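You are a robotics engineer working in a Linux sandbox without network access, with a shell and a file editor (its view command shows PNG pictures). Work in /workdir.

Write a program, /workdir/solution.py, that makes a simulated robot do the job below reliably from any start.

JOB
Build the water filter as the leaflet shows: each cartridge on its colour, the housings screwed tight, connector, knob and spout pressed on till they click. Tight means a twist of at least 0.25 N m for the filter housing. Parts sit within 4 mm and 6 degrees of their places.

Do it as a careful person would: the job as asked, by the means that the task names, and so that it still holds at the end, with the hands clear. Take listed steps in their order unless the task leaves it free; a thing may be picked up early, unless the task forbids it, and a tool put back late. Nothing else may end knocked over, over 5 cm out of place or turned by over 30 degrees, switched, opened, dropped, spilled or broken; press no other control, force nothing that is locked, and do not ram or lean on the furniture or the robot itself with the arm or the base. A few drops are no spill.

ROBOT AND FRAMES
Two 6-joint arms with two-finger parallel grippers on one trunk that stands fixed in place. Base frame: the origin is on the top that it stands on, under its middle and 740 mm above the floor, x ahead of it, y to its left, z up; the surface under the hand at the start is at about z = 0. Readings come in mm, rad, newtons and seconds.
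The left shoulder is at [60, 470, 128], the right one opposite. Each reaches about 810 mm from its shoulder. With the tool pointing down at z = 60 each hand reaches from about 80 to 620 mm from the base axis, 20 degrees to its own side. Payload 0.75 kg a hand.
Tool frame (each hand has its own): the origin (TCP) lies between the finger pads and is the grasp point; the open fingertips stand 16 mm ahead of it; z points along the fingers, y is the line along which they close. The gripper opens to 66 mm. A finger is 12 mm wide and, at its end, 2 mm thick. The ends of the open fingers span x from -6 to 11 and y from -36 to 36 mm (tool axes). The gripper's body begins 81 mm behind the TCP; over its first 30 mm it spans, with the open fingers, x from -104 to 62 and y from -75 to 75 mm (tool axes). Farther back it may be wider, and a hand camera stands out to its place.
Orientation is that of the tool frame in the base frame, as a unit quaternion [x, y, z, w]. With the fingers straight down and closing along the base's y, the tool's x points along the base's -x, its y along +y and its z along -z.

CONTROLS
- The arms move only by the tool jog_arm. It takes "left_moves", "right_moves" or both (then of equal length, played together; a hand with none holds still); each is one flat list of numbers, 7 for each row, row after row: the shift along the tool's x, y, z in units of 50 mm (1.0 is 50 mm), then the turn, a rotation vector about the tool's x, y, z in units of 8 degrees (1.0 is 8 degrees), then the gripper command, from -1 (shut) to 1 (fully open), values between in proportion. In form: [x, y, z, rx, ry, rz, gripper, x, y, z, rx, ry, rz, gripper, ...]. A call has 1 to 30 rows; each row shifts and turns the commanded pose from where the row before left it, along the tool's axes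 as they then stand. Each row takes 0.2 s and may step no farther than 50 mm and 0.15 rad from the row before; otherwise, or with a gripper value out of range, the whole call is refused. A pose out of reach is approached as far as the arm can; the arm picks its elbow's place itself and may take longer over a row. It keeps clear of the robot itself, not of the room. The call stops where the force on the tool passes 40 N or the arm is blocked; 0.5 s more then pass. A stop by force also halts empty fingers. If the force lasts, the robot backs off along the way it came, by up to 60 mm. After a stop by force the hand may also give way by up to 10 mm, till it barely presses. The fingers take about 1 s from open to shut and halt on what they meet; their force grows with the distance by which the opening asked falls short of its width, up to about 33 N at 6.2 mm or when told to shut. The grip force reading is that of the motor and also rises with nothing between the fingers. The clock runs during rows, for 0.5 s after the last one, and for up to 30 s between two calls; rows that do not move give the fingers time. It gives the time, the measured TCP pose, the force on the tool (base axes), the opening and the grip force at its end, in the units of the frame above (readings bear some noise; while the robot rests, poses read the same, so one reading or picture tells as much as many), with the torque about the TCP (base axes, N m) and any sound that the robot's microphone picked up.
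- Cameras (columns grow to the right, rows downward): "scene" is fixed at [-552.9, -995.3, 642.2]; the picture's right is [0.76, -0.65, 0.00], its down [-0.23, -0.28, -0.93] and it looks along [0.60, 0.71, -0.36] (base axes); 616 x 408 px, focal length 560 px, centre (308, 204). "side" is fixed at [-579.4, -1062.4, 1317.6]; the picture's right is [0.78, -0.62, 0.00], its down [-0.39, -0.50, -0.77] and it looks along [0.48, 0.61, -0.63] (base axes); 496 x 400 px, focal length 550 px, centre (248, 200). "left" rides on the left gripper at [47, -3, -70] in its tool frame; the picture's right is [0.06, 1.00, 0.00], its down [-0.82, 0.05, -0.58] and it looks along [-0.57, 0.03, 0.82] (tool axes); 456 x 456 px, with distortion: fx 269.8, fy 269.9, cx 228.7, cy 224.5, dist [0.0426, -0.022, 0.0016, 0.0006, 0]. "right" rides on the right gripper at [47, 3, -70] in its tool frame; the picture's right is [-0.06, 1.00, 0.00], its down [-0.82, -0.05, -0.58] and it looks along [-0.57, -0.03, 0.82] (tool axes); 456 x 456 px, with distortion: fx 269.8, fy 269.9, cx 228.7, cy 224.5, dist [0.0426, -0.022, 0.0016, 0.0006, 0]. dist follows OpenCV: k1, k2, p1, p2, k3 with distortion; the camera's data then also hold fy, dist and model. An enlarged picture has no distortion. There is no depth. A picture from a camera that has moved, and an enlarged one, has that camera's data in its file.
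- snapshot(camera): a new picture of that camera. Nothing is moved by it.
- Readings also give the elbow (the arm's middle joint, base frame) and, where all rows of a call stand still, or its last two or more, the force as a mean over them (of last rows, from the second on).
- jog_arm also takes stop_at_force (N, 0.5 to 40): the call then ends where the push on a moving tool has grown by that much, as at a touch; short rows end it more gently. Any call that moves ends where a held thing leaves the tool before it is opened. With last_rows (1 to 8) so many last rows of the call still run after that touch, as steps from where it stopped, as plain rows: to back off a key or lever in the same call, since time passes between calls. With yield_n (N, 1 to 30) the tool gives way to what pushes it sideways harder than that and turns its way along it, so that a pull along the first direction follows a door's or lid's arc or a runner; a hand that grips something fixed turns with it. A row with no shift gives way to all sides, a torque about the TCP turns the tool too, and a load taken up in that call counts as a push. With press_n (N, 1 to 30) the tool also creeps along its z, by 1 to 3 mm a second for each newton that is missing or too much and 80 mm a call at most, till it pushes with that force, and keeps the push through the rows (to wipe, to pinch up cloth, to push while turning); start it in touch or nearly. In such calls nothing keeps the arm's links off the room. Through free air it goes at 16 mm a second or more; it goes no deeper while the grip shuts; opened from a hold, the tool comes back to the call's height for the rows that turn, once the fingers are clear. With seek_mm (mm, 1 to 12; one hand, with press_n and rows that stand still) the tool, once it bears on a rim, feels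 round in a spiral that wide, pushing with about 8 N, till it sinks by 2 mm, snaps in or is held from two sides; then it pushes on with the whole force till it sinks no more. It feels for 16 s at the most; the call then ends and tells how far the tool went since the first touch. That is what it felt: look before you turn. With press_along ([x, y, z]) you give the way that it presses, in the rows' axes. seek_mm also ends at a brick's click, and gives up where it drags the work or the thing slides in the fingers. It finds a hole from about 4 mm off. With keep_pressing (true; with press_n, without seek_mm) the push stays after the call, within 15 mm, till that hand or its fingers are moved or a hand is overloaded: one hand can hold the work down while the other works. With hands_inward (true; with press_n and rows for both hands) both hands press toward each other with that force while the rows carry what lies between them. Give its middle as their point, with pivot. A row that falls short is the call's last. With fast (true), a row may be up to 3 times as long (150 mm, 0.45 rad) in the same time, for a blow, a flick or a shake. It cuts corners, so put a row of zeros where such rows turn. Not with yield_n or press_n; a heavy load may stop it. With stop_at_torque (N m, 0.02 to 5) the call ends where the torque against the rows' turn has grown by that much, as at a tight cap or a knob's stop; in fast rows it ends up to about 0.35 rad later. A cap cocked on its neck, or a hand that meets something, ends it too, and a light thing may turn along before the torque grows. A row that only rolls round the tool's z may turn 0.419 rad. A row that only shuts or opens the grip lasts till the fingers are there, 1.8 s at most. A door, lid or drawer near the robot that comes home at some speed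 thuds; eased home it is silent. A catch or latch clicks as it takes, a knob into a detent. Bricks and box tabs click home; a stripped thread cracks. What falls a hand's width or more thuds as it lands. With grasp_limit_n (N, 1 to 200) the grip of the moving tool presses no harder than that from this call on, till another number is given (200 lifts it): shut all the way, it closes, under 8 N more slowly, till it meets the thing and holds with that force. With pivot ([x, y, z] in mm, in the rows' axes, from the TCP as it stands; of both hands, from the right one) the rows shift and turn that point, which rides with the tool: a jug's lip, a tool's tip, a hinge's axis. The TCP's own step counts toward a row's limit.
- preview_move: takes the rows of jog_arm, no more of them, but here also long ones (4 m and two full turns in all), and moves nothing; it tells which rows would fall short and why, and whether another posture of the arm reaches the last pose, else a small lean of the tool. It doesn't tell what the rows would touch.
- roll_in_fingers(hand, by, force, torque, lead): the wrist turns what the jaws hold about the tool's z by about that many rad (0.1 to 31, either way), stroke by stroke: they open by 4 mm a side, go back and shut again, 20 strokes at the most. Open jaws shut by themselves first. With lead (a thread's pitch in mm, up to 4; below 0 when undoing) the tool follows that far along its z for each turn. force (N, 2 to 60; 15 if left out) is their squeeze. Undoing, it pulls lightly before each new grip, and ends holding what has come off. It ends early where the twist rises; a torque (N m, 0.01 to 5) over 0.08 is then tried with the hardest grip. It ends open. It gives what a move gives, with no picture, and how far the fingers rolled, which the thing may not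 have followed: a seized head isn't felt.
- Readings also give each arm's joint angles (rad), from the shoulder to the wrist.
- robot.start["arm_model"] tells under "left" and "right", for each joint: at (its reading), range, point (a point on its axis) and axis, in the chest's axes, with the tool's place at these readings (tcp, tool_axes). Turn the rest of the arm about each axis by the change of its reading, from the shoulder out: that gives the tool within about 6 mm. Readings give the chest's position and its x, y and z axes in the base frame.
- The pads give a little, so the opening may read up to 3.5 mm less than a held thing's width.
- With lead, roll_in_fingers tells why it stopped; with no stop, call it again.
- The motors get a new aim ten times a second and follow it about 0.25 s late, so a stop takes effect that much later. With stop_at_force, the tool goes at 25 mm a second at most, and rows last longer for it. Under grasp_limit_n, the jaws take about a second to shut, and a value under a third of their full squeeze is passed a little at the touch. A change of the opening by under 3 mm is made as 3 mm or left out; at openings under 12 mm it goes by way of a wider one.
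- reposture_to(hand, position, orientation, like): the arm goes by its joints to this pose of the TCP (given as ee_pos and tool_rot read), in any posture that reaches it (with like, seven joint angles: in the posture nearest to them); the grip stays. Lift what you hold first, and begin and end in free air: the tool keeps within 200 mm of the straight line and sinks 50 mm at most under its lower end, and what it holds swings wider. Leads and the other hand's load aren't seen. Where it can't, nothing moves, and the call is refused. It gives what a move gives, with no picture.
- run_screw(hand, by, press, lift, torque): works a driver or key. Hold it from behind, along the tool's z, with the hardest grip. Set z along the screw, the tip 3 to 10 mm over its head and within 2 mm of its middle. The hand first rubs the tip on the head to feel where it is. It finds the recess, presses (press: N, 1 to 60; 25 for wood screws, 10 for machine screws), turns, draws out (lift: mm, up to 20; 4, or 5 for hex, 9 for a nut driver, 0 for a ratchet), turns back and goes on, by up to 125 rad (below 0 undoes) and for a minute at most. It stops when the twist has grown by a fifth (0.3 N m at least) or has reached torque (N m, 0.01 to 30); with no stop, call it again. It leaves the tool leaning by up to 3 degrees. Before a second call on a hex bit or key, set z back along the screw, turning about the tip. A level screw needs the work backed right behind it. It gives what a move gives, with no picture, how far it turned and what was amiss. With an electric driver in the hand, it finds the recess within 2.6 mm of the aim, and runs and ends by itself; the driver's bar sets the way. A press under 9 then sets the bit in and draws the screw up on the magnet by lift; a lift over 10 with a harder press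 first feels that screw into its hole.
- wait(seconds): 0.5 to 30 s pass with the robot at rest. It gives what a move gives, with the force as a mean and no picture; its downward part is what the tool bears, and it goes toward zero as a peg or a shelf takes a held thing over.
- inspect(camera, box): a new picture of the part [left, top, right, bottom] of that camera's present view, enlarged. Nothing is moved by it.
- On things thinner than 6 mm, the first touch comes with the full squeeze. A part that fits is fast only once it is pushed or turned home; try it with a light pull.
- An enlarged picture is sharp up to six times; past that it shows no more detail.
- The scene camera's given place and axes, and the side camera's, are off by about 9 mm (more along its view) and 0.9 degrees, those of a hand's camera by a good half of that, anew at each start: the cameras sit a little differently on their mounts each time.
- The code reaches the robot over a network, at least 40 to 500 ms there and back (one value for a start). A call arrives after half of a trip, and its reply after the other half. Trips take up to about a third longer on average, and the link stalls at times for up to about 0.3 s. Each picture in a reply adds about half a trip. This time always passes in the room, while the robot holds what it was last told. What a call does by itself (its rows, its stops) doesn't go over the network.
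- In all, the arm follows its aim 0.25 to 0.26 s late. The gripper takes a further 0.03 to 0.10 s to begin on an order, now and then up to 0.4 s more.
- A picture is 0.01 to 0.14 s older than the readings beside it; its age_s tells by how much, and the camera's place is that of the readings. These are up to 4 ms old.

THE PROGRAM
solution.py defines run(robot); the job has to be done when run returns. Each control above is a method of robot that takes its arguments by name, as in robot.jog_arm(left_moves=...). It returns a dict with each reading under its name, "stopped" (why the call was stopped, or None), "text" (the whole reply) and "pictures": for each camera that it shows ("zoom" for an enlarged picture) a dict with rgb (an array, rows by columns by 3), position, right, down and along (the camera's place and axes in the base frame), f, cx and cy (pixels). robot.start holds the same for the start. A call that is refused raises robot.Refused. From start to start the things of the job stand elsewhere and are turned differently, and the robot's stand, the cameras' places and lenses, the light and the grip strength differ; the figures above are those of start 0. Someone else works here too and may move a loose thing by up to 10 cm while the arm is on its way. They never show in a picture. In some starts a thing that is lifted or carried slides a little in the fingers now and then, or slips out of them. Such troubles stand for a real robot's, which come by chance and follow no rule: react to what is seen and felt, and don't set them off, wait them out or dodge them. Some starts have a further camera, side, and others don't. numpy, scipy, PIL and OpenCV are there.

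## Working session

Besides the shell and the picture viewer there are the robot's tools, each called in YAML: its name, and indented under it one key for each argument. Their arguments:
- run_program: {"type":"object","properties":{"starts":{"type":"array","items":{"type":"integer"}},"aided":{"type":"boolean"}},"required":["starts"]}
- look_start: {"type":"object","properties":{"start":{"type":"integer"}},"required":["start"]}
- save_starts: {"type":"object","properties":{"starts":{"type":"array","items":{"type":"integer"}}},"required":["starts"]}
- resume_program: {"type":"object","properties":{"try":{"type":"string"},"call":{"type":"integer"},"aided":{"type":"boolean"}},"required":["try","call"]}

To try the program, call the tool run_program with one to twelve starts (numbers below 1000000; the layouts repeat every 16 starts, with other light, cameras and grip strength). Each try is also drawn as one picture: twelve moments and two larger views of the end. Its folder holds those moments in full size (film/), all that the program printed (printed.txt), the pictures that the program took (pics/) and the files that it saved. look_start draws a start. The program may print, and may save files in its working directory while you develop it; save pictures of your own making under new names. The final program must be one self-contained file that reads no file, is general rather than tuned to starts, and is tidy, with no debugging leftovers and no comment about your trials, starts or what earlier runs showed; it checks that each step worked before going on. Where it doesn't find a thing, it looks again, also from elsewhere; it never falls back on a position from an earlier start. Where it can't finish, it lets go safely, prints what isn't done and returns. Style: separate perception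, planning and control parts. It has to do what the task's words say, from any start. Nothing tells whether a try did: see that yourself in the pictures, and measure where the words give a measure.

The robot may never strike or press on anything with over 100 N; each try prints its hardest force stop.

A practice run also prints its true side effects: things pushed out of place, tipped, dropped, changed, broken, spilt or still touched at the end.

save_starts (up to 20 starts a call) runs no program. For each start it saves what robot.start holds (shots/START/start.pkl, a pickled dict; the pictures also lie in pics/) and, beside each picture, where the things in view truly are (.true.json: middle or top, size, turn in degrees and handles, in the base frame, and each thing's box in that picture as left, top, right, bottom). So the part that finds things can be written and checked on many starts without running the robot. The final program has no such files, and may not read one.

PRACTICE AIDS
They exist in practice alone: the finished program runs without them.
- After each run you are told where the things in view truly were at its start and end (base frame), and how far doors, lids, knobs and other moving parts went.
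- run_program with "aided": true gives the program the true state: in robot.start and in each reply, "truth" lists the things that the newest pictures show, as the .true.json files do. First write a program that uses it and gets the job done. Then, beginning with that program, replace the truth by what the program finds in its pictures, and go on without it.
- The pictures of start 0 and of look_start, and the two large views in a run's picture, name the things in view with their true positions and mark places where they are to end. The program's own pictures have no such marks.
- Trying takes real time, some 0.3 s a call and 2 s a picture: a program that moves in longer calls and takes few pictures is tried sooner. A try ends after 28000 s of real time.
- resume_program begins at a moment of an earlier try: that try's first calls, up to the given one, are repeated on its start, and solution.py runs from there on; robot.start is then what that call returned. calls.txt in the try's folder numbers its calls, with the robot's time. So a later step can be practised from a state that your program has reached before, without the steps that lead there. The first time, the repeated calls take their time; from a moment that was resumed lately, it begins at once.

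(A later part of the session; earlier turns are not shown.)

```bash
cd /workdir; ls; ls src dev; wc -l src/*; ls -d tries/* 2>/dev/null | tail -15; ls | grep 055
```

```text
dev
pics
runs
shots
solution.py
src
start0
dev:
a_tmp.py
build.sh
c1.py
cal.pkl
cal3.pkl
common.py
e1.py
e10.py
e11.py
e12.py
e13.py
e13b.py
e14.py
e15.py
e16.py
e17.py
e2.py
e3.py
e4.py
e5.py
e6.py
e7.py
e8.py
e9.py
log.py
mk.sh
p_servo.py
replay.py
t1.py
t10.py
t11.py
t12.py
t13.py
t14.py
t15.py
t16.py
t17.py
t18.py
t19.py
t2.py
t20.py
t21.py
t22.py
t23.py
t24.py
t25.py
t26.py
t3.py
t4.py
t5.py
t6.py
t7.py
t8.py
t9.py
t_base0.py
t_cal3.py
t_cal4.py
t_cover.py
t_err.py
t_err2.py
t_geo0.py
t_geo1.py
t_geo2.py
t_geo3.py
t_geo4.py
t_geo5.py
t_hand.py
t_kin.py
t_kin2.py
t_lay.py
t_parts.py
t_stiff.py
x_cal.py
x_fit.py
x_lib.py
x_ring.py

src:
a_geometry.py
b_robot_model.py
c_part_models.py
d_fitting.py
e_calibration.py
f_finding.py
f_scene.py
f_tracking.py
g_planning.py
h_arm_control.py
i_workcell.py
j_job.py
   211 src/a_geometry.py
   124 src/b_robot_model.py
   228 src/c_part_models.py
   247 src/d_fitting.py
    68 src/e_calibration.py
   189 src/f_finding.py
   128 src/f_scene.py
   184 src/f_tracking.py
   426 src/g_planning.py
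   232 src/h_arm_control.py
   139 src/i_workcell.py
   416 src/j_job.py
  2592 total
```

```bash
cd /workdir; cat src/j_job.py
```

```text
# ======================================================================
# Control: the job
# ======================================================================

ATTEMPTS = 10
# A fit or a plan that has no solution raises a ValueError.
SETBACKS = (Trouble, ValueError)
RING_TILT = 8 * DEG
# A part that is a little off its seat slides in under this push (N), and doesn't yet slip in the fingers.
PROBE = 14.0
TIGHT, WRIST_TRAVEL = 0.4, 2.8
# Where to try a seat: along the camera's line of sight, where it is least sure, and across it.
SEARCH_OFFSETS = [(0, 0), (1.7, 0), (-1.7, 0), (0, 1.3), (0, -1.3), (3.4, 0), (-3.4, 0)]


@dataclass
class Progress:
    """How far the present step has got, and what has gone wrong in it."""
    failures: list = field(default_factory=list)
    last_seen: np.ndarray = None
    is_placed: bool = False
    misplaced: Thing = None
    searches: int = 0
    presses: int = 0
    screwed: float = 0.0


class Job:
    """Takes the parts to their places, one step of the leaflet after the other."""

    def __init__(self, robot):
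        self.cell = Workcell(robot)
        self.scene = self.cell.scene
        self.arm = self.cell.arms[0]
        self.progress = Progress()

    def do(self, step):
        self.progress = Progress()
        for arm in self.cell.arms:
            arm.has_clicked = False
        self.persist(self.fit, step)
        if step.kind is HOUSING:
            self.persist(self.tighten, step)

    def persist(self, action, step):
        """Repeat the action, setting things right after each trouble, till it says that it is done."""
        for _ in range(ATTEMPTS):
            try:
                if action(step):
                    return
            except SETBACKS as trouble:
                print(f"{step.kind.name}: {trouble}")
                self.recover()
        raise Trouble(f"the {step.kind.name} didn't get into its place")

    def fit(self, step):
        progress = self.progress
        if not progress.is_placed and (progress.last_seen is not None or not self.scene.of_kind(step.kind)):
            self.find_again(step)
        if not progress.is_placed:
            self.bring(step)
        return progress.is_placed and self.check(step)

    def find_again(self, step):
        """Look for a lost part: by turns near where it was and all over the table, and else at its seat."""
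        progress = self.progress
        progress.searches += 1
        near, progress.last_seen = progress.last_seen if progress.searches % 2 else None, None
        progress.misplaced = self.cell.search(step.kind, near)
        progress.is_placed = not progress.misplaced and self.look_at_seat(step, step.rest) is not None

    def bring(self, step):
        """Take a part for the step to the base, or else to a place from which that can be done."""
        progress, scene = self.progress, self.scene
        things = [progress.misplaced] if progress.misplaced in scene.things else scene.of_kind(step.kind)
        if not things:
            raise Trouble("there is none to be seen")
        transfer = plan_step(self.cell.linkages, scene, step, things, progress.failures)
        if not np.isfinite(transfer.cost):
            self.doubt(things[0], "no hand can take it from there to its place")
        progress.failures.append(transfer)
        self.pick(transfer)
        if transfer.table_pose is not None:
            self.set_down(transfer.table_pose)
            progress.failures.pop()
            return
        for onward in transfer.passes:
            self.pass_on(onward)
        self.insert(step)

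    def approach(self, transfer):
        """Bring the open fingers around the thing, correcting by what the camera sees on the way."""
        arm = self.arm = self.cell.arm_of(transfer.linkage)
        thing, grip = transfer.thing, transfer.grip
        planned = thing.pose = thing.pose @ transfer.turn
        arm.jaws = jaw_opening(grip)
        self.cell.go(arm, arm.linkage.readings_for(planned @ grip.tool @ shift(z=-STANDOFF)))
        if not track(self.scene, thing, arm.view(), False):
            self.doubt(thing, "it has gone from its place")
        moved = difference(thing.pose @ grip.tool, planned @ grip.tool)
        if np.linalg.norm(moved[:3]) > 22 or np.linalg.norm(moved[3:]) > 20 * DEG:
            self.progress.failures.clear()
            raise Trouble("it isn't where it was")
        stroke = Stroke(arm, (thing.pose @ grip.tool)[:3, 2], thing.pose @ grip.tool, PADS)
        if stroke.run_to(38, 16, within=2.5):
            if not track(self.scene, thing, arm.view(thing.middle, 1.5 * thing.kind.size + 20), True):
                stroke.back_out(STANDOFF)
                self.doubt(thing, "it can't be made out from close by")
            stroke.goal = thing.pose @ grip.tool
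            stroke.run_to(0, 7, 8, within=1.2)
        if stroke.push > 4:
            stroke.relax(2)
        if stroke.left > min(0.6 * grip.width, 8):
            stroke.back_out(STANDOFF)
            raise Trouble("the fingers met something on their way")
        return stroke

    def doubt(self, thing, reason):
        """Give up the attempt, and have the thing looked for anew."""
        self.scene.things.remove(thing)
        self.progress.last_seen = thing.middle
        self.progress.failures.clear()
        raise Trouble(reason)

    def grasp(self, transfer):
        thing, grip = transfer.thing, transfer.grip
        stroke = self.approach(transfer)
        arm = self.arm
        held = inverse(arm.tool) @ thing.pose
        arm.set_jaws(0)
        if abs(arm.opening + 0.8 - grip.width) > min(4.5, 0.45 * grip.width):
            arm.set_jaws(jaw_opening(grip))
            stroke.back_out(STANDOFF)
            raise Trouble("the fingers didn't close on it")
        self.scene.things.remove(thing)
        arm.load = Load(thing.kind, grip, shift(y=-(held @ grip.tool)[1, 3]) @ held)

    def pick(self, transfer):
        self.grasp(transfer)
        arm = self.arm
        if not Stroke(arm, UP, shift(z=LIFT) @ arm.tool, arm.load.pose[:3, 3]).leave(7):
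            raise Trouble("it doesn't come free")

    def pass_on(self, onward):
        """Hold the load out, and take it with the other hand."""
        giver, scene = self.arm, self.scene
        joints, transfer = plan_meeting(self.cell.linkages, giver.linkage, giver.load, onward, scene.obstacles())
        self.cell.go(giver, joints)
        for last_try in (False, False, True):
            track_load(scene, giver.view(), giver.load)
            transfer.thing = Thing(giver.load.kind, giver.tool @ giver.load.pose)
            scene.things.append(transfer.thing)
            try:
                self.grasp(transfer)
                break
            except Trouble:
                scene.things = [thing for thing in scene.things if thing is not transfer.thing]
                self.arm, self.progress.last_seen = giver, None
                giver.set_jaws(0)
                if last_try:
                    raise
        self.let_go(giver)

    def hover(self, part_pose, heights):
        """Carry the part over a pose, which it gives back turned as suits the hand."""
        arm, obstacles = self.arm, self.scene.obstacles()
        part_pose = best_turn(arm.linkage, arm.load, part_pose, obstacles, heights[-1])
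        self.cell.go(arm, highest_hover(arm.linkage, part_pose @ inverse(arm.load.pose), heights, arm.balls(), obstacles))
        return part_pose

    def let_go(self, arm, stroke=None):
        """Take the push off, open the fingers and draw them back."""
        grip, arm.load = arm.load.grip, None
        if stroke and stroke.push > 3:
            stroke.relax(2)
        arm.set_jaws(jaw_opening(grip))
        withdraw(arm, STANDOFF)

    def set_down(self, table_pose):
        arm, load = self.arm, self.arm.load
        table_pose = self.hover(table_pose, [LIFT])
        track_load(self.scene, arm.view(), load)
        table_pose = aligned(load.kind, table_pose, arm.tool @ load.pose)
        stroke = Stroke(arm, -UP, table_pose @ inverse(load.pose), carry(load.pose, load.kind.middle))
        stroke.run_to(7, 10)
        stroke.run_to(-9, 2.5, 6, is_guided=True)
        self.scene.things.append(Thing(load.kind, table_pose))
        self.let_go(arm, stroke)

    def sight(self, step, is_close):
        """See how the base stands and how the part sits in the fingers; False if the base isn't where it was."""
        arm, scene = self.arm, self.scene
        seat = carry(scene.base.pose @ step.pose(step.mouth), [0, 0, 10])
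        view = arm.view(seat, 110 if step.kind in (KNOB, CONNECTOR, SPOUT) else 150) if is_close else arm.view()
        sees_base = track_base(scene, view, arm.load, seat if is_close else None)
        # The hand that holds the spout sees little of its foot and its arch.
        if not (step.kind is SPOUT and (sees_base or is_close) and self.witness(step)):
            track_load(scene, view, arm.load)
        return sees_base

    def witness(self, step):
        """See with the other hand how the spout stands over its seat; False if that can't be seen."""
        arm, scene = self.arm, self.scene
        seat = carry(scene.base.pose @ step.pose(step.mouth), [0, 0, -10])
        views = self.cell.witness_views(arm, np.vstack([seat, carry(arm.tool @ arm.load.pose, SPOUT_LANDMARKS)]))
        return bool(views) and witness_load(scene, views, arm.tool, arm.load, seat)

    def seat_goal(self, step, offset=(0, 0)):
        """The pose of the tool that has the part where it is to be let go."""
        arm, load = self.arm, self.arm.load
        seat = aligned(step.kind, self.scene.base.pose @ step.pose(step.let_go), arm.tool @ load.pose)
        across = unit(arm.tool[:3, 1] * [1, 1, 0])
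        seat[:3, 3] += offset[0] * np.cross(across, UP) + offset[1] * across
        if step.kind is RING:
            wall = load.grip.tool[1, 3]
            seat = seat @ shift(y=wall + 0.8 * np.sign(wall)) @ about(0, np.sign(wall) * RING_TILT) @ shift(y=-wall)
        return seat @ inverse(load.pose)

    def insert(self, step):
        arm, scene = self.arm, self.scene
        depth, free = step.mouth - step.let_go, step.clear - step.let_go
        heights = [free + more for more in (70, 45) if sees_seat(arm.linkage, step, arm.load.grip, step.clear + more)]
        for has_looked_about in (False, True):
            self.hover(scene.base.pose @ step.pose(step.let_go), heights + [free + HOVER])
            if self.sight(step, False) or has_looked_about:
                break
            self.cell.find_base()
        stroke = Stroke(arm, -scene.base.pose[:3, 2], self.seat_goal(step), arm.load.pose[:3, 3])
        if step.kind is HOUSING and not (stroke.run_to(free + 6, 14, within=1.5) and stroke.run_to(depth + 25, 12, 9)):
            stroke.back_out(free + HOVER)
            raise Trouble("it doesn't pass over the cartridge")
        for offset in SEARCH_OFFSETS:
            stroke.run_to(depth + (16 if step.kind is RING else 10), 14, within=1.5)
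            self.sight(step, True)
            stroke.goal, stroke.point = self.seat_goal(step, offset), arm.load.pose[:3, 3]
            if self.enter(step, stroke):
                self.progress.is_placed = True
                scene.mount(step, step.rest)
                return self.let_go(arm, stroke)
            arm.load.was_pushed = True
            stroke.relax()
            stroke.back_out(max(depth + 18, stroke.left + 10))
        stroke.back_out(free + HOVER)
        raise Trouble("it doesn't go into its place")

    def enter(self, step, stroke):
        """Lead the part from just over its seat to where it is let go; False if it sticks on the way."""
        arm, depth = self.arm, step.mouth - step.let_go
        if step.kind is RING:
            stroke.run_to(7, 2.5, 7, within=0.6)
            stroke.run_to(0, 2, 6, within=0.6)
            return stroke.left < 3
        arm.has_clicked = False
        try:
            stroke.run_to(depth + 3, 2.5, 7, within=0.7)
            stroke.run_to(depth - 3, 2, 4)
            if stroke.run_to(max(0.4 * depth, 2.5), 2.5, min(step.push, PROBE), is_guided=True):
                stroke.press(step.push)
        except Trouble:
            if not arm.has_clicked:
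                raise
        # A housing has much play on its collar, and how high it is in the fingers is hard to see.
        return arm.has_clicked if step.clicks else stroke.left < (20 if step.kind is HOUSING else 3.5)

    def look_at_seat(self, step, height):
        """Where the part is, in the frame of its seat at that height; None if it isn't to be seen about there."""
        scene, kind = self.scene, step.kind
        middle, size = carry(scene.base.pose @ step.pose(height), kind.middle), 1.3 * kind.size + 70
        views = []
        for look in range(3):
            scene.mount(step, height)
            for view in self.cell.views_around(middle, look, size)[-1:] if look else [self.arm.view(middle, size)]:
                before = scene.base.pose
                track_base(scene, view, None, None if look else middle)
                for earlier in views:
                    earlier.move(scene.base.pose @ inverse(before))
                views.append(view)
            scene.mount(step, None)
            offset = seated_pose(scene, step, views, height)
            if offset is None:
                views.clear()
            elif look or is_seated(offset):
                break
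        return offset

    def check(self, step):
        """Make sure that the part sits in its place. If not, help it in, or note where it is to be taken anew."""
        progress, scene = self.progress, self.scene
        if step.clicks and self.arm.has_clicked:
            return True
        offset = self.look_at_seat(step, step.rest)
        if is_seated(offset) and not step.clicks:
            progress.misplaced = None
        elif step.kind is RING and hangs_on_collar(offset) and progress.presses < 3:
            progress.presses += 1
            self.press_ring(step, offset)
            return False
        elif offset is not None:
            progress.misplaced = Thing(step.kind, scene.base.pose @ step.pose(step.rest) @ offset)
            scene.things.append(progress.misplaced)
        else:
            progress.misplaced = self.cell.search(step.kind, carry(scene.base.pose, (*step.at, 0)))
            if not progress.misplaced:
                print(f"The {step.kind.name} can't be made out in its place, but it is nowhere else.")
        progress.is_placed = progress.misplaced is None
        scene.mount(step, step.rest if progress.is_placed else None)
        return progress.is_placed

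    def come_from_above(self, tools, opening):
        """Hover with open fingers over the best of these poses on the base. Gives that pose, and the stroke to it."""
        scene = self.scene
        linkage, tool = plan_from_above(self.cell.linkages, scene.base.pose @ tools, opening, scene.obstacles())
        arm = self.arm = self.cell.arm_of(linkage)
        place = inverse(scene.base.pose) @ tool
        arm.jaws = opening
        self.cell.go(arm, highest_hover(linkage, tool, [70, 45], arm.balls(), scene.obstacles()))
        if not track_base(scene, arm.view(), None):
            self.cell.find_base()
            raise Trouble("the base isn't where it was")
        return place, Stroke(arm, -scene.base.pose[:3, 2], scene.base.pose @ place, np.zeros(3))

    def press_ring(self, step, offset):
        """Wipe a ring that hangs askew down its collar, with a fingertip on its high side."""
        scene = self.scene
        high_side = step.pose(step.home) @ about(2, np.arctan2(-offset[1, 2], -offset[0, 2]))
        place, stroke = self.come_from_above(high_side @ about(2, np.array([90, -90]) * DEG) @ PRESSING_GRIP.tool,
                                             PRESSING_GRIP.width)
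        stroke.run_to(32, 12, within=1.5)
        mouth = carry(scene.base.pose, (*step.at, COLLAR_TOP))
        track_base(scene, self.arm.view(mouth, 150), None, mouth)
        stroke.goal = scene.base.pose @ shift(*-2 * high_side[:3, 0]) @ place
        stroke.run_to(24, 3, 6, within=0.6)
        stroke.run_to(1, 2, 5)
        if stroke.left > 3:
            stroke.goal = scene.base.pose @ shift(*high_side[:3, 0]) @ place
            for _ in range(3):
                stroke.step(0)
            stroke.run_to(1, 2, 9)
        stroke.back_out(STANDOFF)

    def tighten(self, step):
        """Take the housing from above and screw it down till it is tight."""
        _, stroke = self.come_from_above(step.pose(step.rest) @ AZIMUTHS @ SCREWING_GRIP.tool, FULL_OPENING)
        if not (stroke.run_to(33, 12, within=1.5) and stroke.run_to(0, 8, 8, within=0.8)):
            raise Trouble("the fingers don't get around it")
        is_tight = self.screw()
        self.arm.roll(0.0, 0.4)
        withdraw(self.arm, 60)
        if is_tight and self.progress.screwed < THREAD_LENGTH - 2.5:
            is_tight = is_seated(self.look_at_seat(step, step.home))
        self.scene.mount(step, step.home if is_tight else step.rest)
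        return is_tight

    def screw(self):
        """Turn the housing stroke by stroke: briskly down its thread, slowly where it may get tight. Ends open."""
        arm = self.arm
        for _ in range(6):
            arm.roll(-WRIST_TRAVEL, 0.4)
            arm.set_jaws(0)
            if abs(arm.opening - SCREWING_GRIP.width) > 5:
                raise Trouble("the fingers didn't close on it")
            is_tight = False
            while arm.aim[5] < WRIST_TRAVEL - 0.01 and not is_tight:
                start, brisk = arm.aim[5], THREAD_LENGTH - 2.0 - self.progress.screwed
                span = min(WRIST_TRAVEL - start, np.clip(brisk, 1.4, 2.8))
                is_tight = arm.twist(start + span, 0.3 if brisk >= span else 0.05, TIGHT)
                self.progress.screwed += arm.aim[5] - start
                if not is_tight:
                    arm.nudge(np.zeros(3), -UP * THREAD_PITCH * span / (2 * np.pi))
            arm.set_jaws(FULL_OPENING)
            if is_tight:
                arm.renew_aim(arm.joints)
                return True
        return False

    def recover(self):
        """Get the hand into free air, and what it still holds onto the table."""
        arm = self.arm
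        for _ in range(3):
            try:
                if arm.load and not arm.is_holding:
                    arm.load, self.progress.last_seen = None, carry(arm.tool, PADS)
                if not arm.load:
                    arm.set_jaws(arm.jaws or min(arm.opening + 20, FULL_OPENING))
                if min(clearances(arm.linkage, arm.joints, arm.balls(), self.scene.obstacles())) < 25:
                    Stroke(arm, UP, shift(z=LIFT) @ arm.tool, PADS).leave(7)
                if arm.load:
                    self.set_down(plan_put_away(arm.linkage, arm.load, arm.tool, self.scene.obstacles()))
                return
            except SETBACKS as trouble:
                print(trouble)

    def finish(self):
        """Let go of what is still held, and take the hands out of the way."""
        if self.arm.load:
            self.recover()
        for arm in sorted(self.cell.arms, key=lambda arm: arm is not self.arm):
            try:
                self.cell.park(arm)
            except SETBACKS as trouble:
                print(trouble)


def run(robot):
    job, to_do = Job(robot), list(STEPS)
    try:
        job.cell.survey()
        while to_do:
            job.do(to_do[0])
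            to_do.pop(0)
    except SETBACKS as trouble:
        print(f"Given up: {trouble}.")
    job.finish()
    print("Not done: " + ", ".join(step.kind.name for step in to_do) if to_do else "The filter is built.")
```

```bash
cd /workdir; cat src/g_planning.py
```

```text
# ======================================================================
# Planning
# ======================================================================

STANDOFF, LIFT, HOVER = 85.0, 45.0, 25.0
AZIMUTHS = about(2, np.arange(24) * 15 * DEG)


def surface_balls(solids):
    """Balls (x, y, z, radius) that fill out round solids."""
    balls = []
    for s in solids:
        radius = min(s.radius, s.half[2], 9.0)
        for z in np.linspace(-1, 1, 2 + int(s.half[2] / 10)) * (s.half[2] - radius):
            centres = circle(s.radius - radius, z, 1 + int((s.radius - radius) / 2))
            balls.append(np.c_[carry(s.frame, centres), np.full(len(centres), radius)])
    return np.vstack(balls)


def clearances(linkage, joints, balls, obstacles):
    """How far the forearm, and the balls that ride with the tool, stay from the obstacles and the table."""
    _, elbow, forearm, _, tool = (linkage.footing() @ link for link in linkage.links(linkage.true_joints(joints)))
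    along = np.linspace(0.15, 1, 6)[:, None]
    arm = elbow[..., None, :3, 3] * (1 - along) + forearm[..., None, :3, 3] * along
    centres = np.concatenate([carry(tool, balls[:, :3]), arm], -2)
    radii = np.r_[balls[:, 3], np.full(len(along), 36.0)]
    gaps = (distance_to(obstacles, centres, 85.0) - radii).min(-1)
    guard = (distance_to(GUARDED, carry(linkage.forward(joints), balls[:, :3]), 85.0) - balls[:, 3]).min(-1)
    return np.minimum(gaps, guard), (centres[..., 2] - radii).min(-1)


def arm_hull(linkage, joints):
    """Solids around a whole arm, for the other one to keep off."""
    _, elbow, forearm, _, tool = (linkage.footing() @ link for link in linkage.links(linkage.true_joints(joints)))
    return [rod(55, linkage.shoulder, elbow[:3, 3], BLACK), rod(45, elbow[:3, 3], forearm[:3, 3], BLACK),
            *placed(hand_hull(), tool)]


def posture_costs(linkage, tools, way, balls, obstacles, least=-2.0):
    """Cost of moving straight between each tool pose and that pose shifted by `way`; infinite if it can't be done."""
    path = np.repeat(tools[:, None], 4, 1)
    path[..., :3, 3] += np.array([0, 0.15, 0.5, 1])[:, None] * np.broadcast_to(way, (len(tools), 3))[:, None]
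    joints = linkage.readings_for(path)
    margin = joint_margin(joints).min(1)
    sweep = np.nan_to_num(np.abs(np.diff(joints, axis=1))).max((1, 2))
    costs = np.full(len(tools), np.inf)
    able = (margin > 0.07) & (sweep < 0.6)
    if able.any():
        gap, floor = (c.min(1) for c in clearances(linkage, joints[able], balls, obstacles))
        cost = 2 * (np.maximum(0.35 - margin[able], 0) / 0.28) ** 2 + sweep[able]
        cost += (np.abs(joints[able, 0]) @ [0, 0, 0, 0.2, 0, 0.08]) ** 2 + 0.15 * np.maximum(joints[able, 0, 4] - 1.6, 0)
        cost += 3 * (np.maximum(12 - gap, 0) / 10) ** 2 + 0.5 * np.maximum(30 - gap, 0) / 30 + 3 * np.maximum(1 - gap, 0)
        costs[able] = np.where((gap > least) & (floor > 0.3), cost, np.inf)
    return costs


def jaw_opening(grip):
    return min(FULL_OPENING, grip.width + 18)


def grip_costs(linkage, kind, part_poses, choices, obstacles, rise):
    """Cost of each grip (rows) on the part at each pose (columns).

    The open hand comes or goes along its fingers, and the part goes or comes straight up or down.
    """
    costs = []
    for grip in choices:
        balls = hand_balls(jaw_opening(grip))
        tools = part_poses @ grip.tool
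        cost = posture_costs(linkage, tools, -STANDOFF * tools[:, :3, 2], balls, obstacles)
        able = np.isfinite(cost)
        cost[able] = (cost[able] + posture_costs(linkage, tools[able], rise * UP, balls, obstacles)) / 2
        costs.append(cost + 12 * np.abs(tools[:, 2, 1]))
    return np.array(costs)


@functools.cache
def fitting_grips(kind):
    """The grips at which the hand, on its way in, keeps off the part itself."""
    fitting = []
    for grip in kind.grips:
        balls = hand_balls(jaw_opening(grip))
        path = np.array([grip.tool @ shift(z=-back) for back in np.linspace(0, STANDOFF, 12)])
        gaps = distance_to(kind.hull, carry(path, balls[:, :3])) - balls[:, 3]
        if gaps.min() > 2 and gaps[:, balls[:, 3] > 0].min() > 6:
            fitting.append(grip)
    return fitting


@dataclass
class Transfer:
    """How one arm takes a thing: the grip, turned about the part's axis, and what is done with it then.

    It may have to be put down at a pose on the table, or be passed from hand to hand. For each pass
    there are the costs, by arm and grip, of the rest of the way.
    """
    cost: float
    thing: Thing = None
    linkage: Linkage = None
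    grip: Grip = None
    turn: np.ndarray = None
    table_pose: np.ndarray = None
    passes: tuple = ()


def turns_of(kind):
    return AZIMUTHS if kind.is_round else AZIMUTHS[:1]


def costs_at(linkages, kind, part_pose, obstacles, rise=LIFT):
    """Costs by arm, grip and turn about the part's axis."""
    return np.array([grip_costs(linkage, kind, part_pose @ turns_of(kind), fitting_grips(kind), obstacles, rise)
                     for linkage in linkages])


def best_transfer(linkages, thing, picks, places):
    """The cheapest way to take the thing, given the costs by arm, grip and turn at both ends."""
    choices = fitting_grips(thing.kind)
    totals = picks.min(2) + places.min(2) + [grip.cost for grip in choices]
    arm, grip = np.unravel_index(totals.argmin(), totals.shape)
    return Transfer(totals.min(), thing, linkages[arm], choices[grip], turns_of(thing.kind)[picks[arm, grip].argmin()])


def free_spots(thing, obstacles, count=22):
    """Places on the table with much room around them, well apart."""
    spots = lattice(np.arange(110, 500, 15), np.arange(-440, 460, 15), 0)
    room = np.minimum(distance_to(obstacles, spots + 10 * UP, 130.0), distance_to(obstacles, spots + 110 * UP, 130.0))
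    room -= 0.03 * np.linalg.norm(spots - [280, 0, 0], axis=1)
    chosen = []
    while len(chosen) < count and room.max() > 20:
        chosen.append(spots[room.argmax()])
        room[np.linalg.norm(spots - chosen[-1], axis=1) < 55] = 0
    return chosen


def table_costs(linkages, kind, part_poses, usable, obstacles):
    """Costs by arm, grip and pose of a part on the table, for the usable pairs of arm and grip."""
    costs = np.full((*usable.shape, len(part_poses)), np.inf)
    for arm, grip in np.argwhere(usable):
        costs[arm, grip] = grip_costs(linkages[arm], kind, part_poses, [fitting_grips(kind)[grip]], obstacles, LIFT)[0]
    return costs


def table_poses(thing, rest, obstacles):
    """Poses in that rest, by spot and heading, and what it costs that they are close to other things."""
    poses = np.array([shift(*spot) @ AZIMUTHS[::2] @ rest.pose for spot in free_spots(thing, obstacles)]).reshape(-1, 4, 4)
    room = distance_to(obstacles, carry(poses, surface_points(thing.kind.hull))).min(-1, initial=60)
    return poses, np.where(room > 15, (60 - room) / 30, np.inf)


def staged_transfer(linkages, thing, picks, places, obstacles):
    """The cheapest way to put the thing down where one arm, with one grip, can take it to its goal."""
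    best, kind = Transfer(np.inf), thing.kind
    grip_cost = np.array([grip.cost for grip in fitting_grips(kind)])
    first, second = picks.min(2) + grip_cost, places.min(2) + grip_cost
    for rest in kind.rests:
        if not rest.is_on_table or not np.isfinite(first).any() or not np.isfinite(second).any():
            continue
        poses, crowding = table_poses(thing, rest, obstacles)
        down, up = (table_costs(linkages, kind, poses, cost < cost.min() + 3, obstacles) for cost in (first, second))
        # From a roomy place there is always a way on, if only to yet another place.
        onward = np.minimum((up + second[..., None]).min((0, 1)), 15)
        if not rest.has_heading:
            onward = onward.reshape(-1, 12).min(1).repeat(12)
        down = down + onward + crowding + 3 + rest.has_heading
        transfer = best_transfer(linkages, thing, picks, down)
        if transfer.cost < best.cost:
            arm, grip = linkages.index(transfer.linkage), fitting_grips(kind).index(transfer.grip)
            best = replace(transfer, table_pose=poses[down[arm, grip].argmin()])
    return best


@functools.cache
def pass_costs(kind):
    """Cost of passing the part from a hand with one grip (rows) to a hand with another (columns)."""
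    choices = fitting_grips(kind)
    balls = hand_balls(max(map(jaw_opening, choices)))
    ways = np.array([[grip.tool @ shift(z=-back) for back in (0, STANDOFF / 2, STANDOFF)] for grip in choices])
    gaps = np.array([(distance_to(placed(hand_hull(), grip.tool), carry(ways, balls[:, :3]), 85.0) - balls[:, 3]).min((1, 2))
                     for grip in choices])
    gaps = np.minimum(gaps, gaps.T)
    return np.where(gaps > 10, 3 + np.maximum(35 - gaps, 0) / 10, np.inf) + [grip.cost for grip in choices]


def passed_transfers(linkages, thing, picks, places):
    """The cheapest ways to take the thing to its goal by passing it to the other hand, or there and back."""
    passes, onward = (), places.min(2)
    for _ in range(2):
        passes, onward = (onward, *passes), (pass_costs(thing.kind) + onward[::-1, None]).min(2)
        yield replace(best_transfer(linkages, thing, picks, onward[..., None]), passes=passes)


def plan_meeting(linkages, giver, load, onward, obstacles):
    """The posture in which to hold the load out, and how the other arm takes it there."""
    kind, taker = load.kind, linkages[1 - linkages.index(giver)]
    choices = fitting_grips(kind)
    onward = onward[linkages.index(taker)] + pass_costs(kind)[choices.index(load.grip)]
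    poses = np.array([shift(*place) @ about(0, lean * DEG) @ AZIMUTHS[::2] @ shift(*-kind.middle) for lean in (-45, 0, 45)
                      for place in lattice((230, 330), (-80, 0, 80), (140, 220))]).reshape(-1, 4, 4)
    poses = poses[distance_to(obstacles, carry(poses, surface_points(kind.hull))).min(1) > 30]
    give = grip_costs(giver, kind, poses, [replace(load.grip, tool=inverse(load.pose))], obstacles, 0)[0]
    poses, give, likely = poses[np.isfinite(give)], give[np.isfinite(give)], np.argsort(onward)[:8]
    if not len(poses):
        raise Trouble(f"the {kind.name} can't be held out")
    totals = grip_costs(taker, kind, poses, [choices[k] for k in likely], obstacles, 0) + give + onward[likely, None]
    options = []
    for row, column in zip(*np.unravel_index(np.argsort(totals, None)[:15], totals.shape)):
        joints, grip = giver.readings_for(poses[column] @ inverse(load.pose)), choices[likely[row]]
        beside = grip_costs(taker, kind, poses[[column]], [grip], arm_hull(giver, joints), 0)[0, 0]
        options.append((joints, Transfer(totals[row, column] + beside, None, taker, grip, np.eye(4))))
    joints, transfer = min(options, key=lambda option: option[1].cost)
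    if not np.isfinite(transfer.cost):
        raise Trouble(f"the {kind.name} can't be passed to the other hand")
    return joints, transfer


def stroke_of(step):
    return step.clear + HOVER - step.let_go


def sees_seat(linkage, step, grip, height):
    """Whether the camera has the mouth of the seat in view, with the part held at that height over it."""
    x, y, depth = carry(inverse(step.pose(height) @ grip.tool @ linkage.camera_mount()), (*step.at, step.mouth))
    return max(abs(x), abs(y)) < 0.76 * depth


def seating_cost(linkage, step, grip):
    """What it costs to push a part off its axis, or to have its seat out of view or behind the fingers."""
    is_off_axis = np.linalg.norm(carry(grip.tool, PADS)[:2]) > 15
    if not sees_seat(linkage, step, grip, step.clear + 15) or (step.clicks and is_off_axis):
        return np.inf
    return 1.5 * (step.clicks and grip.tool[2, 0] > 0.55)


def plan_step(linkages, scene, step, things, failures):
    """Which of the things to take for the step and how: straight to the base, or by way of the table or the other hand.

    The transfers that have failed make their arm and grip dearer.
    """
    shunned = np.array([[[1.5 * sum(tried.linkage is linkage and tried.grip is grip for tried in failures)]
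                         for grip in fitting_grips(step.kind)] for linkage in linkages])
    seating = [[seating_cost(linkages[0], step, grip)] for grip in fitting_grips(step.kind)]
    options = []
    for thing in things:
        obstacles = scene.obstacles(thing)
        places = costs_at(linkages, step.kind, scene.base.pose @ step.pose(step.let_go), obstacles, stroke_of(step))
        options.append((thing, costs_at(linkages, step.kind, thing.pose, obstacles) + shunned, places + seating))
    transfers = [best_transfer(linkages, *option) for option in options]
    if not step.kind.is_round:
        transfers += passed_transfers(linkages, *options[0])
    elif min(transfer.cost for transfer in transfers) > min(places.min() for _, _, places in options) + 4:
        transfers += [staged_transfer(linkages, *option, scene.obstacles(option[0])) for option in options]
    return min(transfers, key=lambda transfer: transfer.cost)


def raised(linkage, joints, height):
    """The posture with the tool lifted to the height, and drawn in where the arm is too short for that."""
    _, _, forearm, _, tool = linkage.links(joints)
    wrist = forearm[:3, 3] - linkage.shoulder + max(height - tool[2, 3], 0) * UP
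    wrist[2] = min(wrist[2], 520)
    wrist[:2] *= min(1.0, np.sqrt(592 ** 2 - wrist[2] ** 2) / np.hypot(*wrist[:2]))
    out = np.r_[linkage.reach(wrist + linkage.shoulder), joints[3:]]
    out[4] -= (out[1:3].sum() - joints[1:3].sum()) * np.cos(joints[3])
    return np.clip(out, JOINT_LOW + 0.05, JOINT_HIGH - 0.05)


def between(linkage, waypoints, most_mm, most_turn):
    """Postures along the straight legs between the waypoints, spaced within the limits; without the first."""
    postures = []
    for a, b in zip(waypoints, waypoints[1:]):
        fine = linkage.forward(np.linspace(a, b, 13))
        steps = np.array([difference(p, q) for p, q in zip(fine, fine[1:])])
        need = max(np.linalg.norm(steps[:, :3], axis=1).max() / most_mm,
                   np.linalg.norm(steps[:, 3:], axis=1).max() / most_turn)
        postures += list(np.linspace(a, b, int(12 * need) + 2)[1:])
    return np.array(postures)


def way_out(linkage, joints, gaps_at):
    """Postures that lead from a narrow place towards free air."""
    steps = np.c_[lattice(*[(0, -0.025, 0.025)] * 3), np.zeros((27, 3))]
    way = [joints]
    while len(way) < 9 and gaps_at(way[-1]) < 30:
        options = np.clip(way[-1] + steps, JOINT_LOW + 0.03, JOINT_HIGH - 0.03)
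        way.append(options[gaps_at(options).argmax()])
    return way


def routes_between(linkage, first, last):
    """Ways from the first waypoints to the last ones: straight, at several heights, and with the arm drawn in."""
    start, goal, heights = first[-1], last[0], (0, 150, 210, 280, 350, 420)
    middles = [[]] + [[raised(linkage, start, a), raised(linkage, goal, b)]
                      for a, b in itertools.product(heights, heights) if 0 < a + b and abs(a - b) < 160]
    drawn_in = [np.r_[q[0], -0.55, 1.6, 0, 1.9, q[5]] for q in (start, goal)]
    middles.append([raised(linkage, start, 300), *drawn_in, raised(linkage, goal, 300)])
    return [first + middle + last for middle in middles]


def plan_route(linkage, start, goal, balls, obstacles):
    """Waypoints from one posture to another, over whatever stands between."""
    def gaps_at(postures):
        return np.minimum(*clearances(linkage, postures, balls, obstacles))

    needed = min(12.0, gaps_at(np.array([start, goal])).min() - 2)
    for first, last in (([start], [goal]), (way_out(linkage, start, gaps_at), way_out(linkage, goal, gaps_at)[::-1])):
        best, least = None, np.inf
        for route in routes_between(linkage, first, last):
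            postures = between(linkage, route, 18, 0.14)
            gaps = gaps_at(postures)
            cost = len(postures) + (np.maximum(45 - gaps, 0) ** 2).sum() / 60
            if gaps.min() > needed and cost < least:
                best, least = route, cost
            if best is route and gaps.min() > 40:
                break
        if best is not None:
            return best
    raise Trouble("there is no free way for the arm")


def viewpoints(linkage, target, distances, elevations, balls, obstacles, rolls=(0,)):
    """Postures from which the camera sees the target past the fingers, with their costs and the camera's places."""
    bearing = np.arctan2(*(target - linkage.shoulder)[1::-1])
    options = np.array(list(itertools.product(distances, elevations, np.arange(-120, 121, 20), rolls)), float)
    distance, (elevation, azimuth, roll) = options[:, 0], options[:, 1:].T * DEG
    sights = shift(*target) @ about(2, bearing + azimuth) @ about(1, np.pi / 2 + elevation) @ about(2, roll)
    sights[:, :3, 3] -= distance[:, None] * sights[:, :3, 2]
    tools = sights @ about(1, 19 * DEG) @ shift(*-linkage.camera_mount()[:3, 3])
    costs = posture_costs(linkage, tools, np.zeros(3), balls, obstacles, least=30)
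    able = np.isfinite(costs) & (tools[:, 2, 3] > 70)
    return linkage.readings_for(tools[able]), costs[able], sights[able, :3, 3]


def spread_out(postures, count):
    """So many of the postures, as unlike as can be, in an order that saves travel."""
    scaled = postures * [2.5, 2, 2, 1.2, 1.5, 0.8]
    chosen = [np.linalg.norm(scaled - scaled.mean(0), axis=1).argmin()]
    while len(chosen) < min(count, len(postures)):
        chosen.append(np.linalg.norm(scaled[:, None] - scaled[chosen], axis=2).min(1).argmax())
    order = [chosen.pop(0)]
    while chosen:
        order.append(chosen.pop(np.linalg.norm(scaled[chosen] - scaled[order[-1]], axis=1).argmin()))
    return postures[order]


def overhead_posture(linkage, x, y, yaw, height, lean):
    """The fingers down at that place, which is given for the left arm and mirrored for the right."""
    side = np.sign(linkage.shoulder[1])
    return linkage.readings_for(flat(x, side * y, side * yaw * DEG, height) @ about(1, (180 + lean) * DEG))


def parking_posture(linkage):
    return overhead_posture(linkage, 243, 640, 43, 330, 0)


def survey_postures(linkage):
    """Postures from which an arm's camera covers its half of the table."""
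    places = [(240, 350, 90), (360, 350, 60), (300, 450, 0), (360, 250, -90), (240, 150, -120)]
    return [overhead_posture(linkage, *place, 320, 10) for place in places]


def calibration_postures(linkage, target, distances, obstacles):
    postures, costs, _ = viewpoints(linkage, target, distances, (40, 55, 70, 85), hand_balls(FULL_OPENING), obstacles,
                                    (-35, 0, 35))
    cheapest = np.argsort(costs)[:max(20, len(costs) // 2)]
    return spread_out(postures[cheapest], 8) if len(cheapest) else []


def looking_postures(linkage, points, distances, elevations, count, balls, obstacles, hiding):
    """So many easy postures with a free sight of the points, from different sides."""
    postures, costs, eyes = viewpoints(linkage, points.mean(0), distances, elevations, balls, obstacles)
    if not len(postures):
        return []
    for point in points:
        between_them = placed([s for s in hiding if distance_to([s], point) > 0], shift(*-point))
        costs += 3 * (cast(between_them, unit(eyes - point))[0] < min(distances))
    chosen, sights = [], unit(eyes - points.mean(0))
    for _ in range(min(count, len(postures))):
        chosen.append(costs.argmin())
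        costs += 5 * np.maximum(1 - angle_between(sights, sights[chosen[-1]]) / (50 * DEG), 0)
    return postures[chosen]


def best_turn(linkage, load, part_pose, obstacles, rise):
    """The part's pose, turned about its axis so that the hand that holds it is best off."""
    poses = part_pose @ turns_of(load.kind)
    for grip in (replace(load.grip, tool=inverse(load.pose)), load.grip):
        costs = grip_costs(linkage, load.kind, poses, [grip], obstacles, rise)[0]
        if np.isfinite(costs.min()):
            return poses[costs.argmin()]
    raise Trouble(f"the hand can't put the {load.kind.name} there")


def highest_hover(linkage, tool, heights, balls, obstacles):
    """The posture at the first of the heights over the tool pose from which it can be reached straight down."""
    for height in heights:
        if np.isfinite(posture_costs(linkage, shift(z=heights[-1])[None] @ tool, (height - heights[-1]) * UP, balls, obstacles))[0]:
            break
    return linkage.readings_for(shift(z=height) @ tool)


def plan_put_away(linkage, load, tool, obstacles):
    """A pose on the table for the held part. If it can't be laid as it rests, it is leant as low as it goes."""
    thing, grip = Thing(load.kind, tool @ load.pose), replace(load.grip, tool=inverse(load.pose))
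    ways = [[rest.pose for rest in load.kind.rests if rest.is_on_table]]
    ways += [about(0, np.array([lean, -lean]) * DEG) for lean in (60, 40, 20)] + [[pose(thing.pose[:3, :3], 0)]]
    for way in ways:
        rests = [Rest(shift(z=-lowest_point(load.kind.hull, frame)) @ frame, 0) for frame in way]
        poses, crowding = map(np.concatenate, zip(*(table_poses(thing, rest, obstacles) for rest in rests)))
        costs = grip_costs(linkage, load.kind, poses, [grip], obstacles, LIFT)[0] + crowding
        if np.isfinite(costs).any():
            return poses[costs.argmin()]
    raise Trouble(f"there is no room to put the {load.kind.name} down")


def plan_from_above(linkages, tools, opening, obstacles):
    """The arm that has most room at these poses of its tool, and the best of them."""
    options = []
    for linkage in linkages:
        costs = posture_costs(linkage, tools, 45 * UP, hand_balls(opening), obstacles)
        options.append((np.minimum(costs, 20).mean(), costs.min(), linkage, tools[costs.argmin()]))
    _, cost, linkage, tool = min(options, key=lambda option: option[0])
    if not np.isfinite(cost):
        raise Trouble("no hand can get at it from above")
    return linkage, tool
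```

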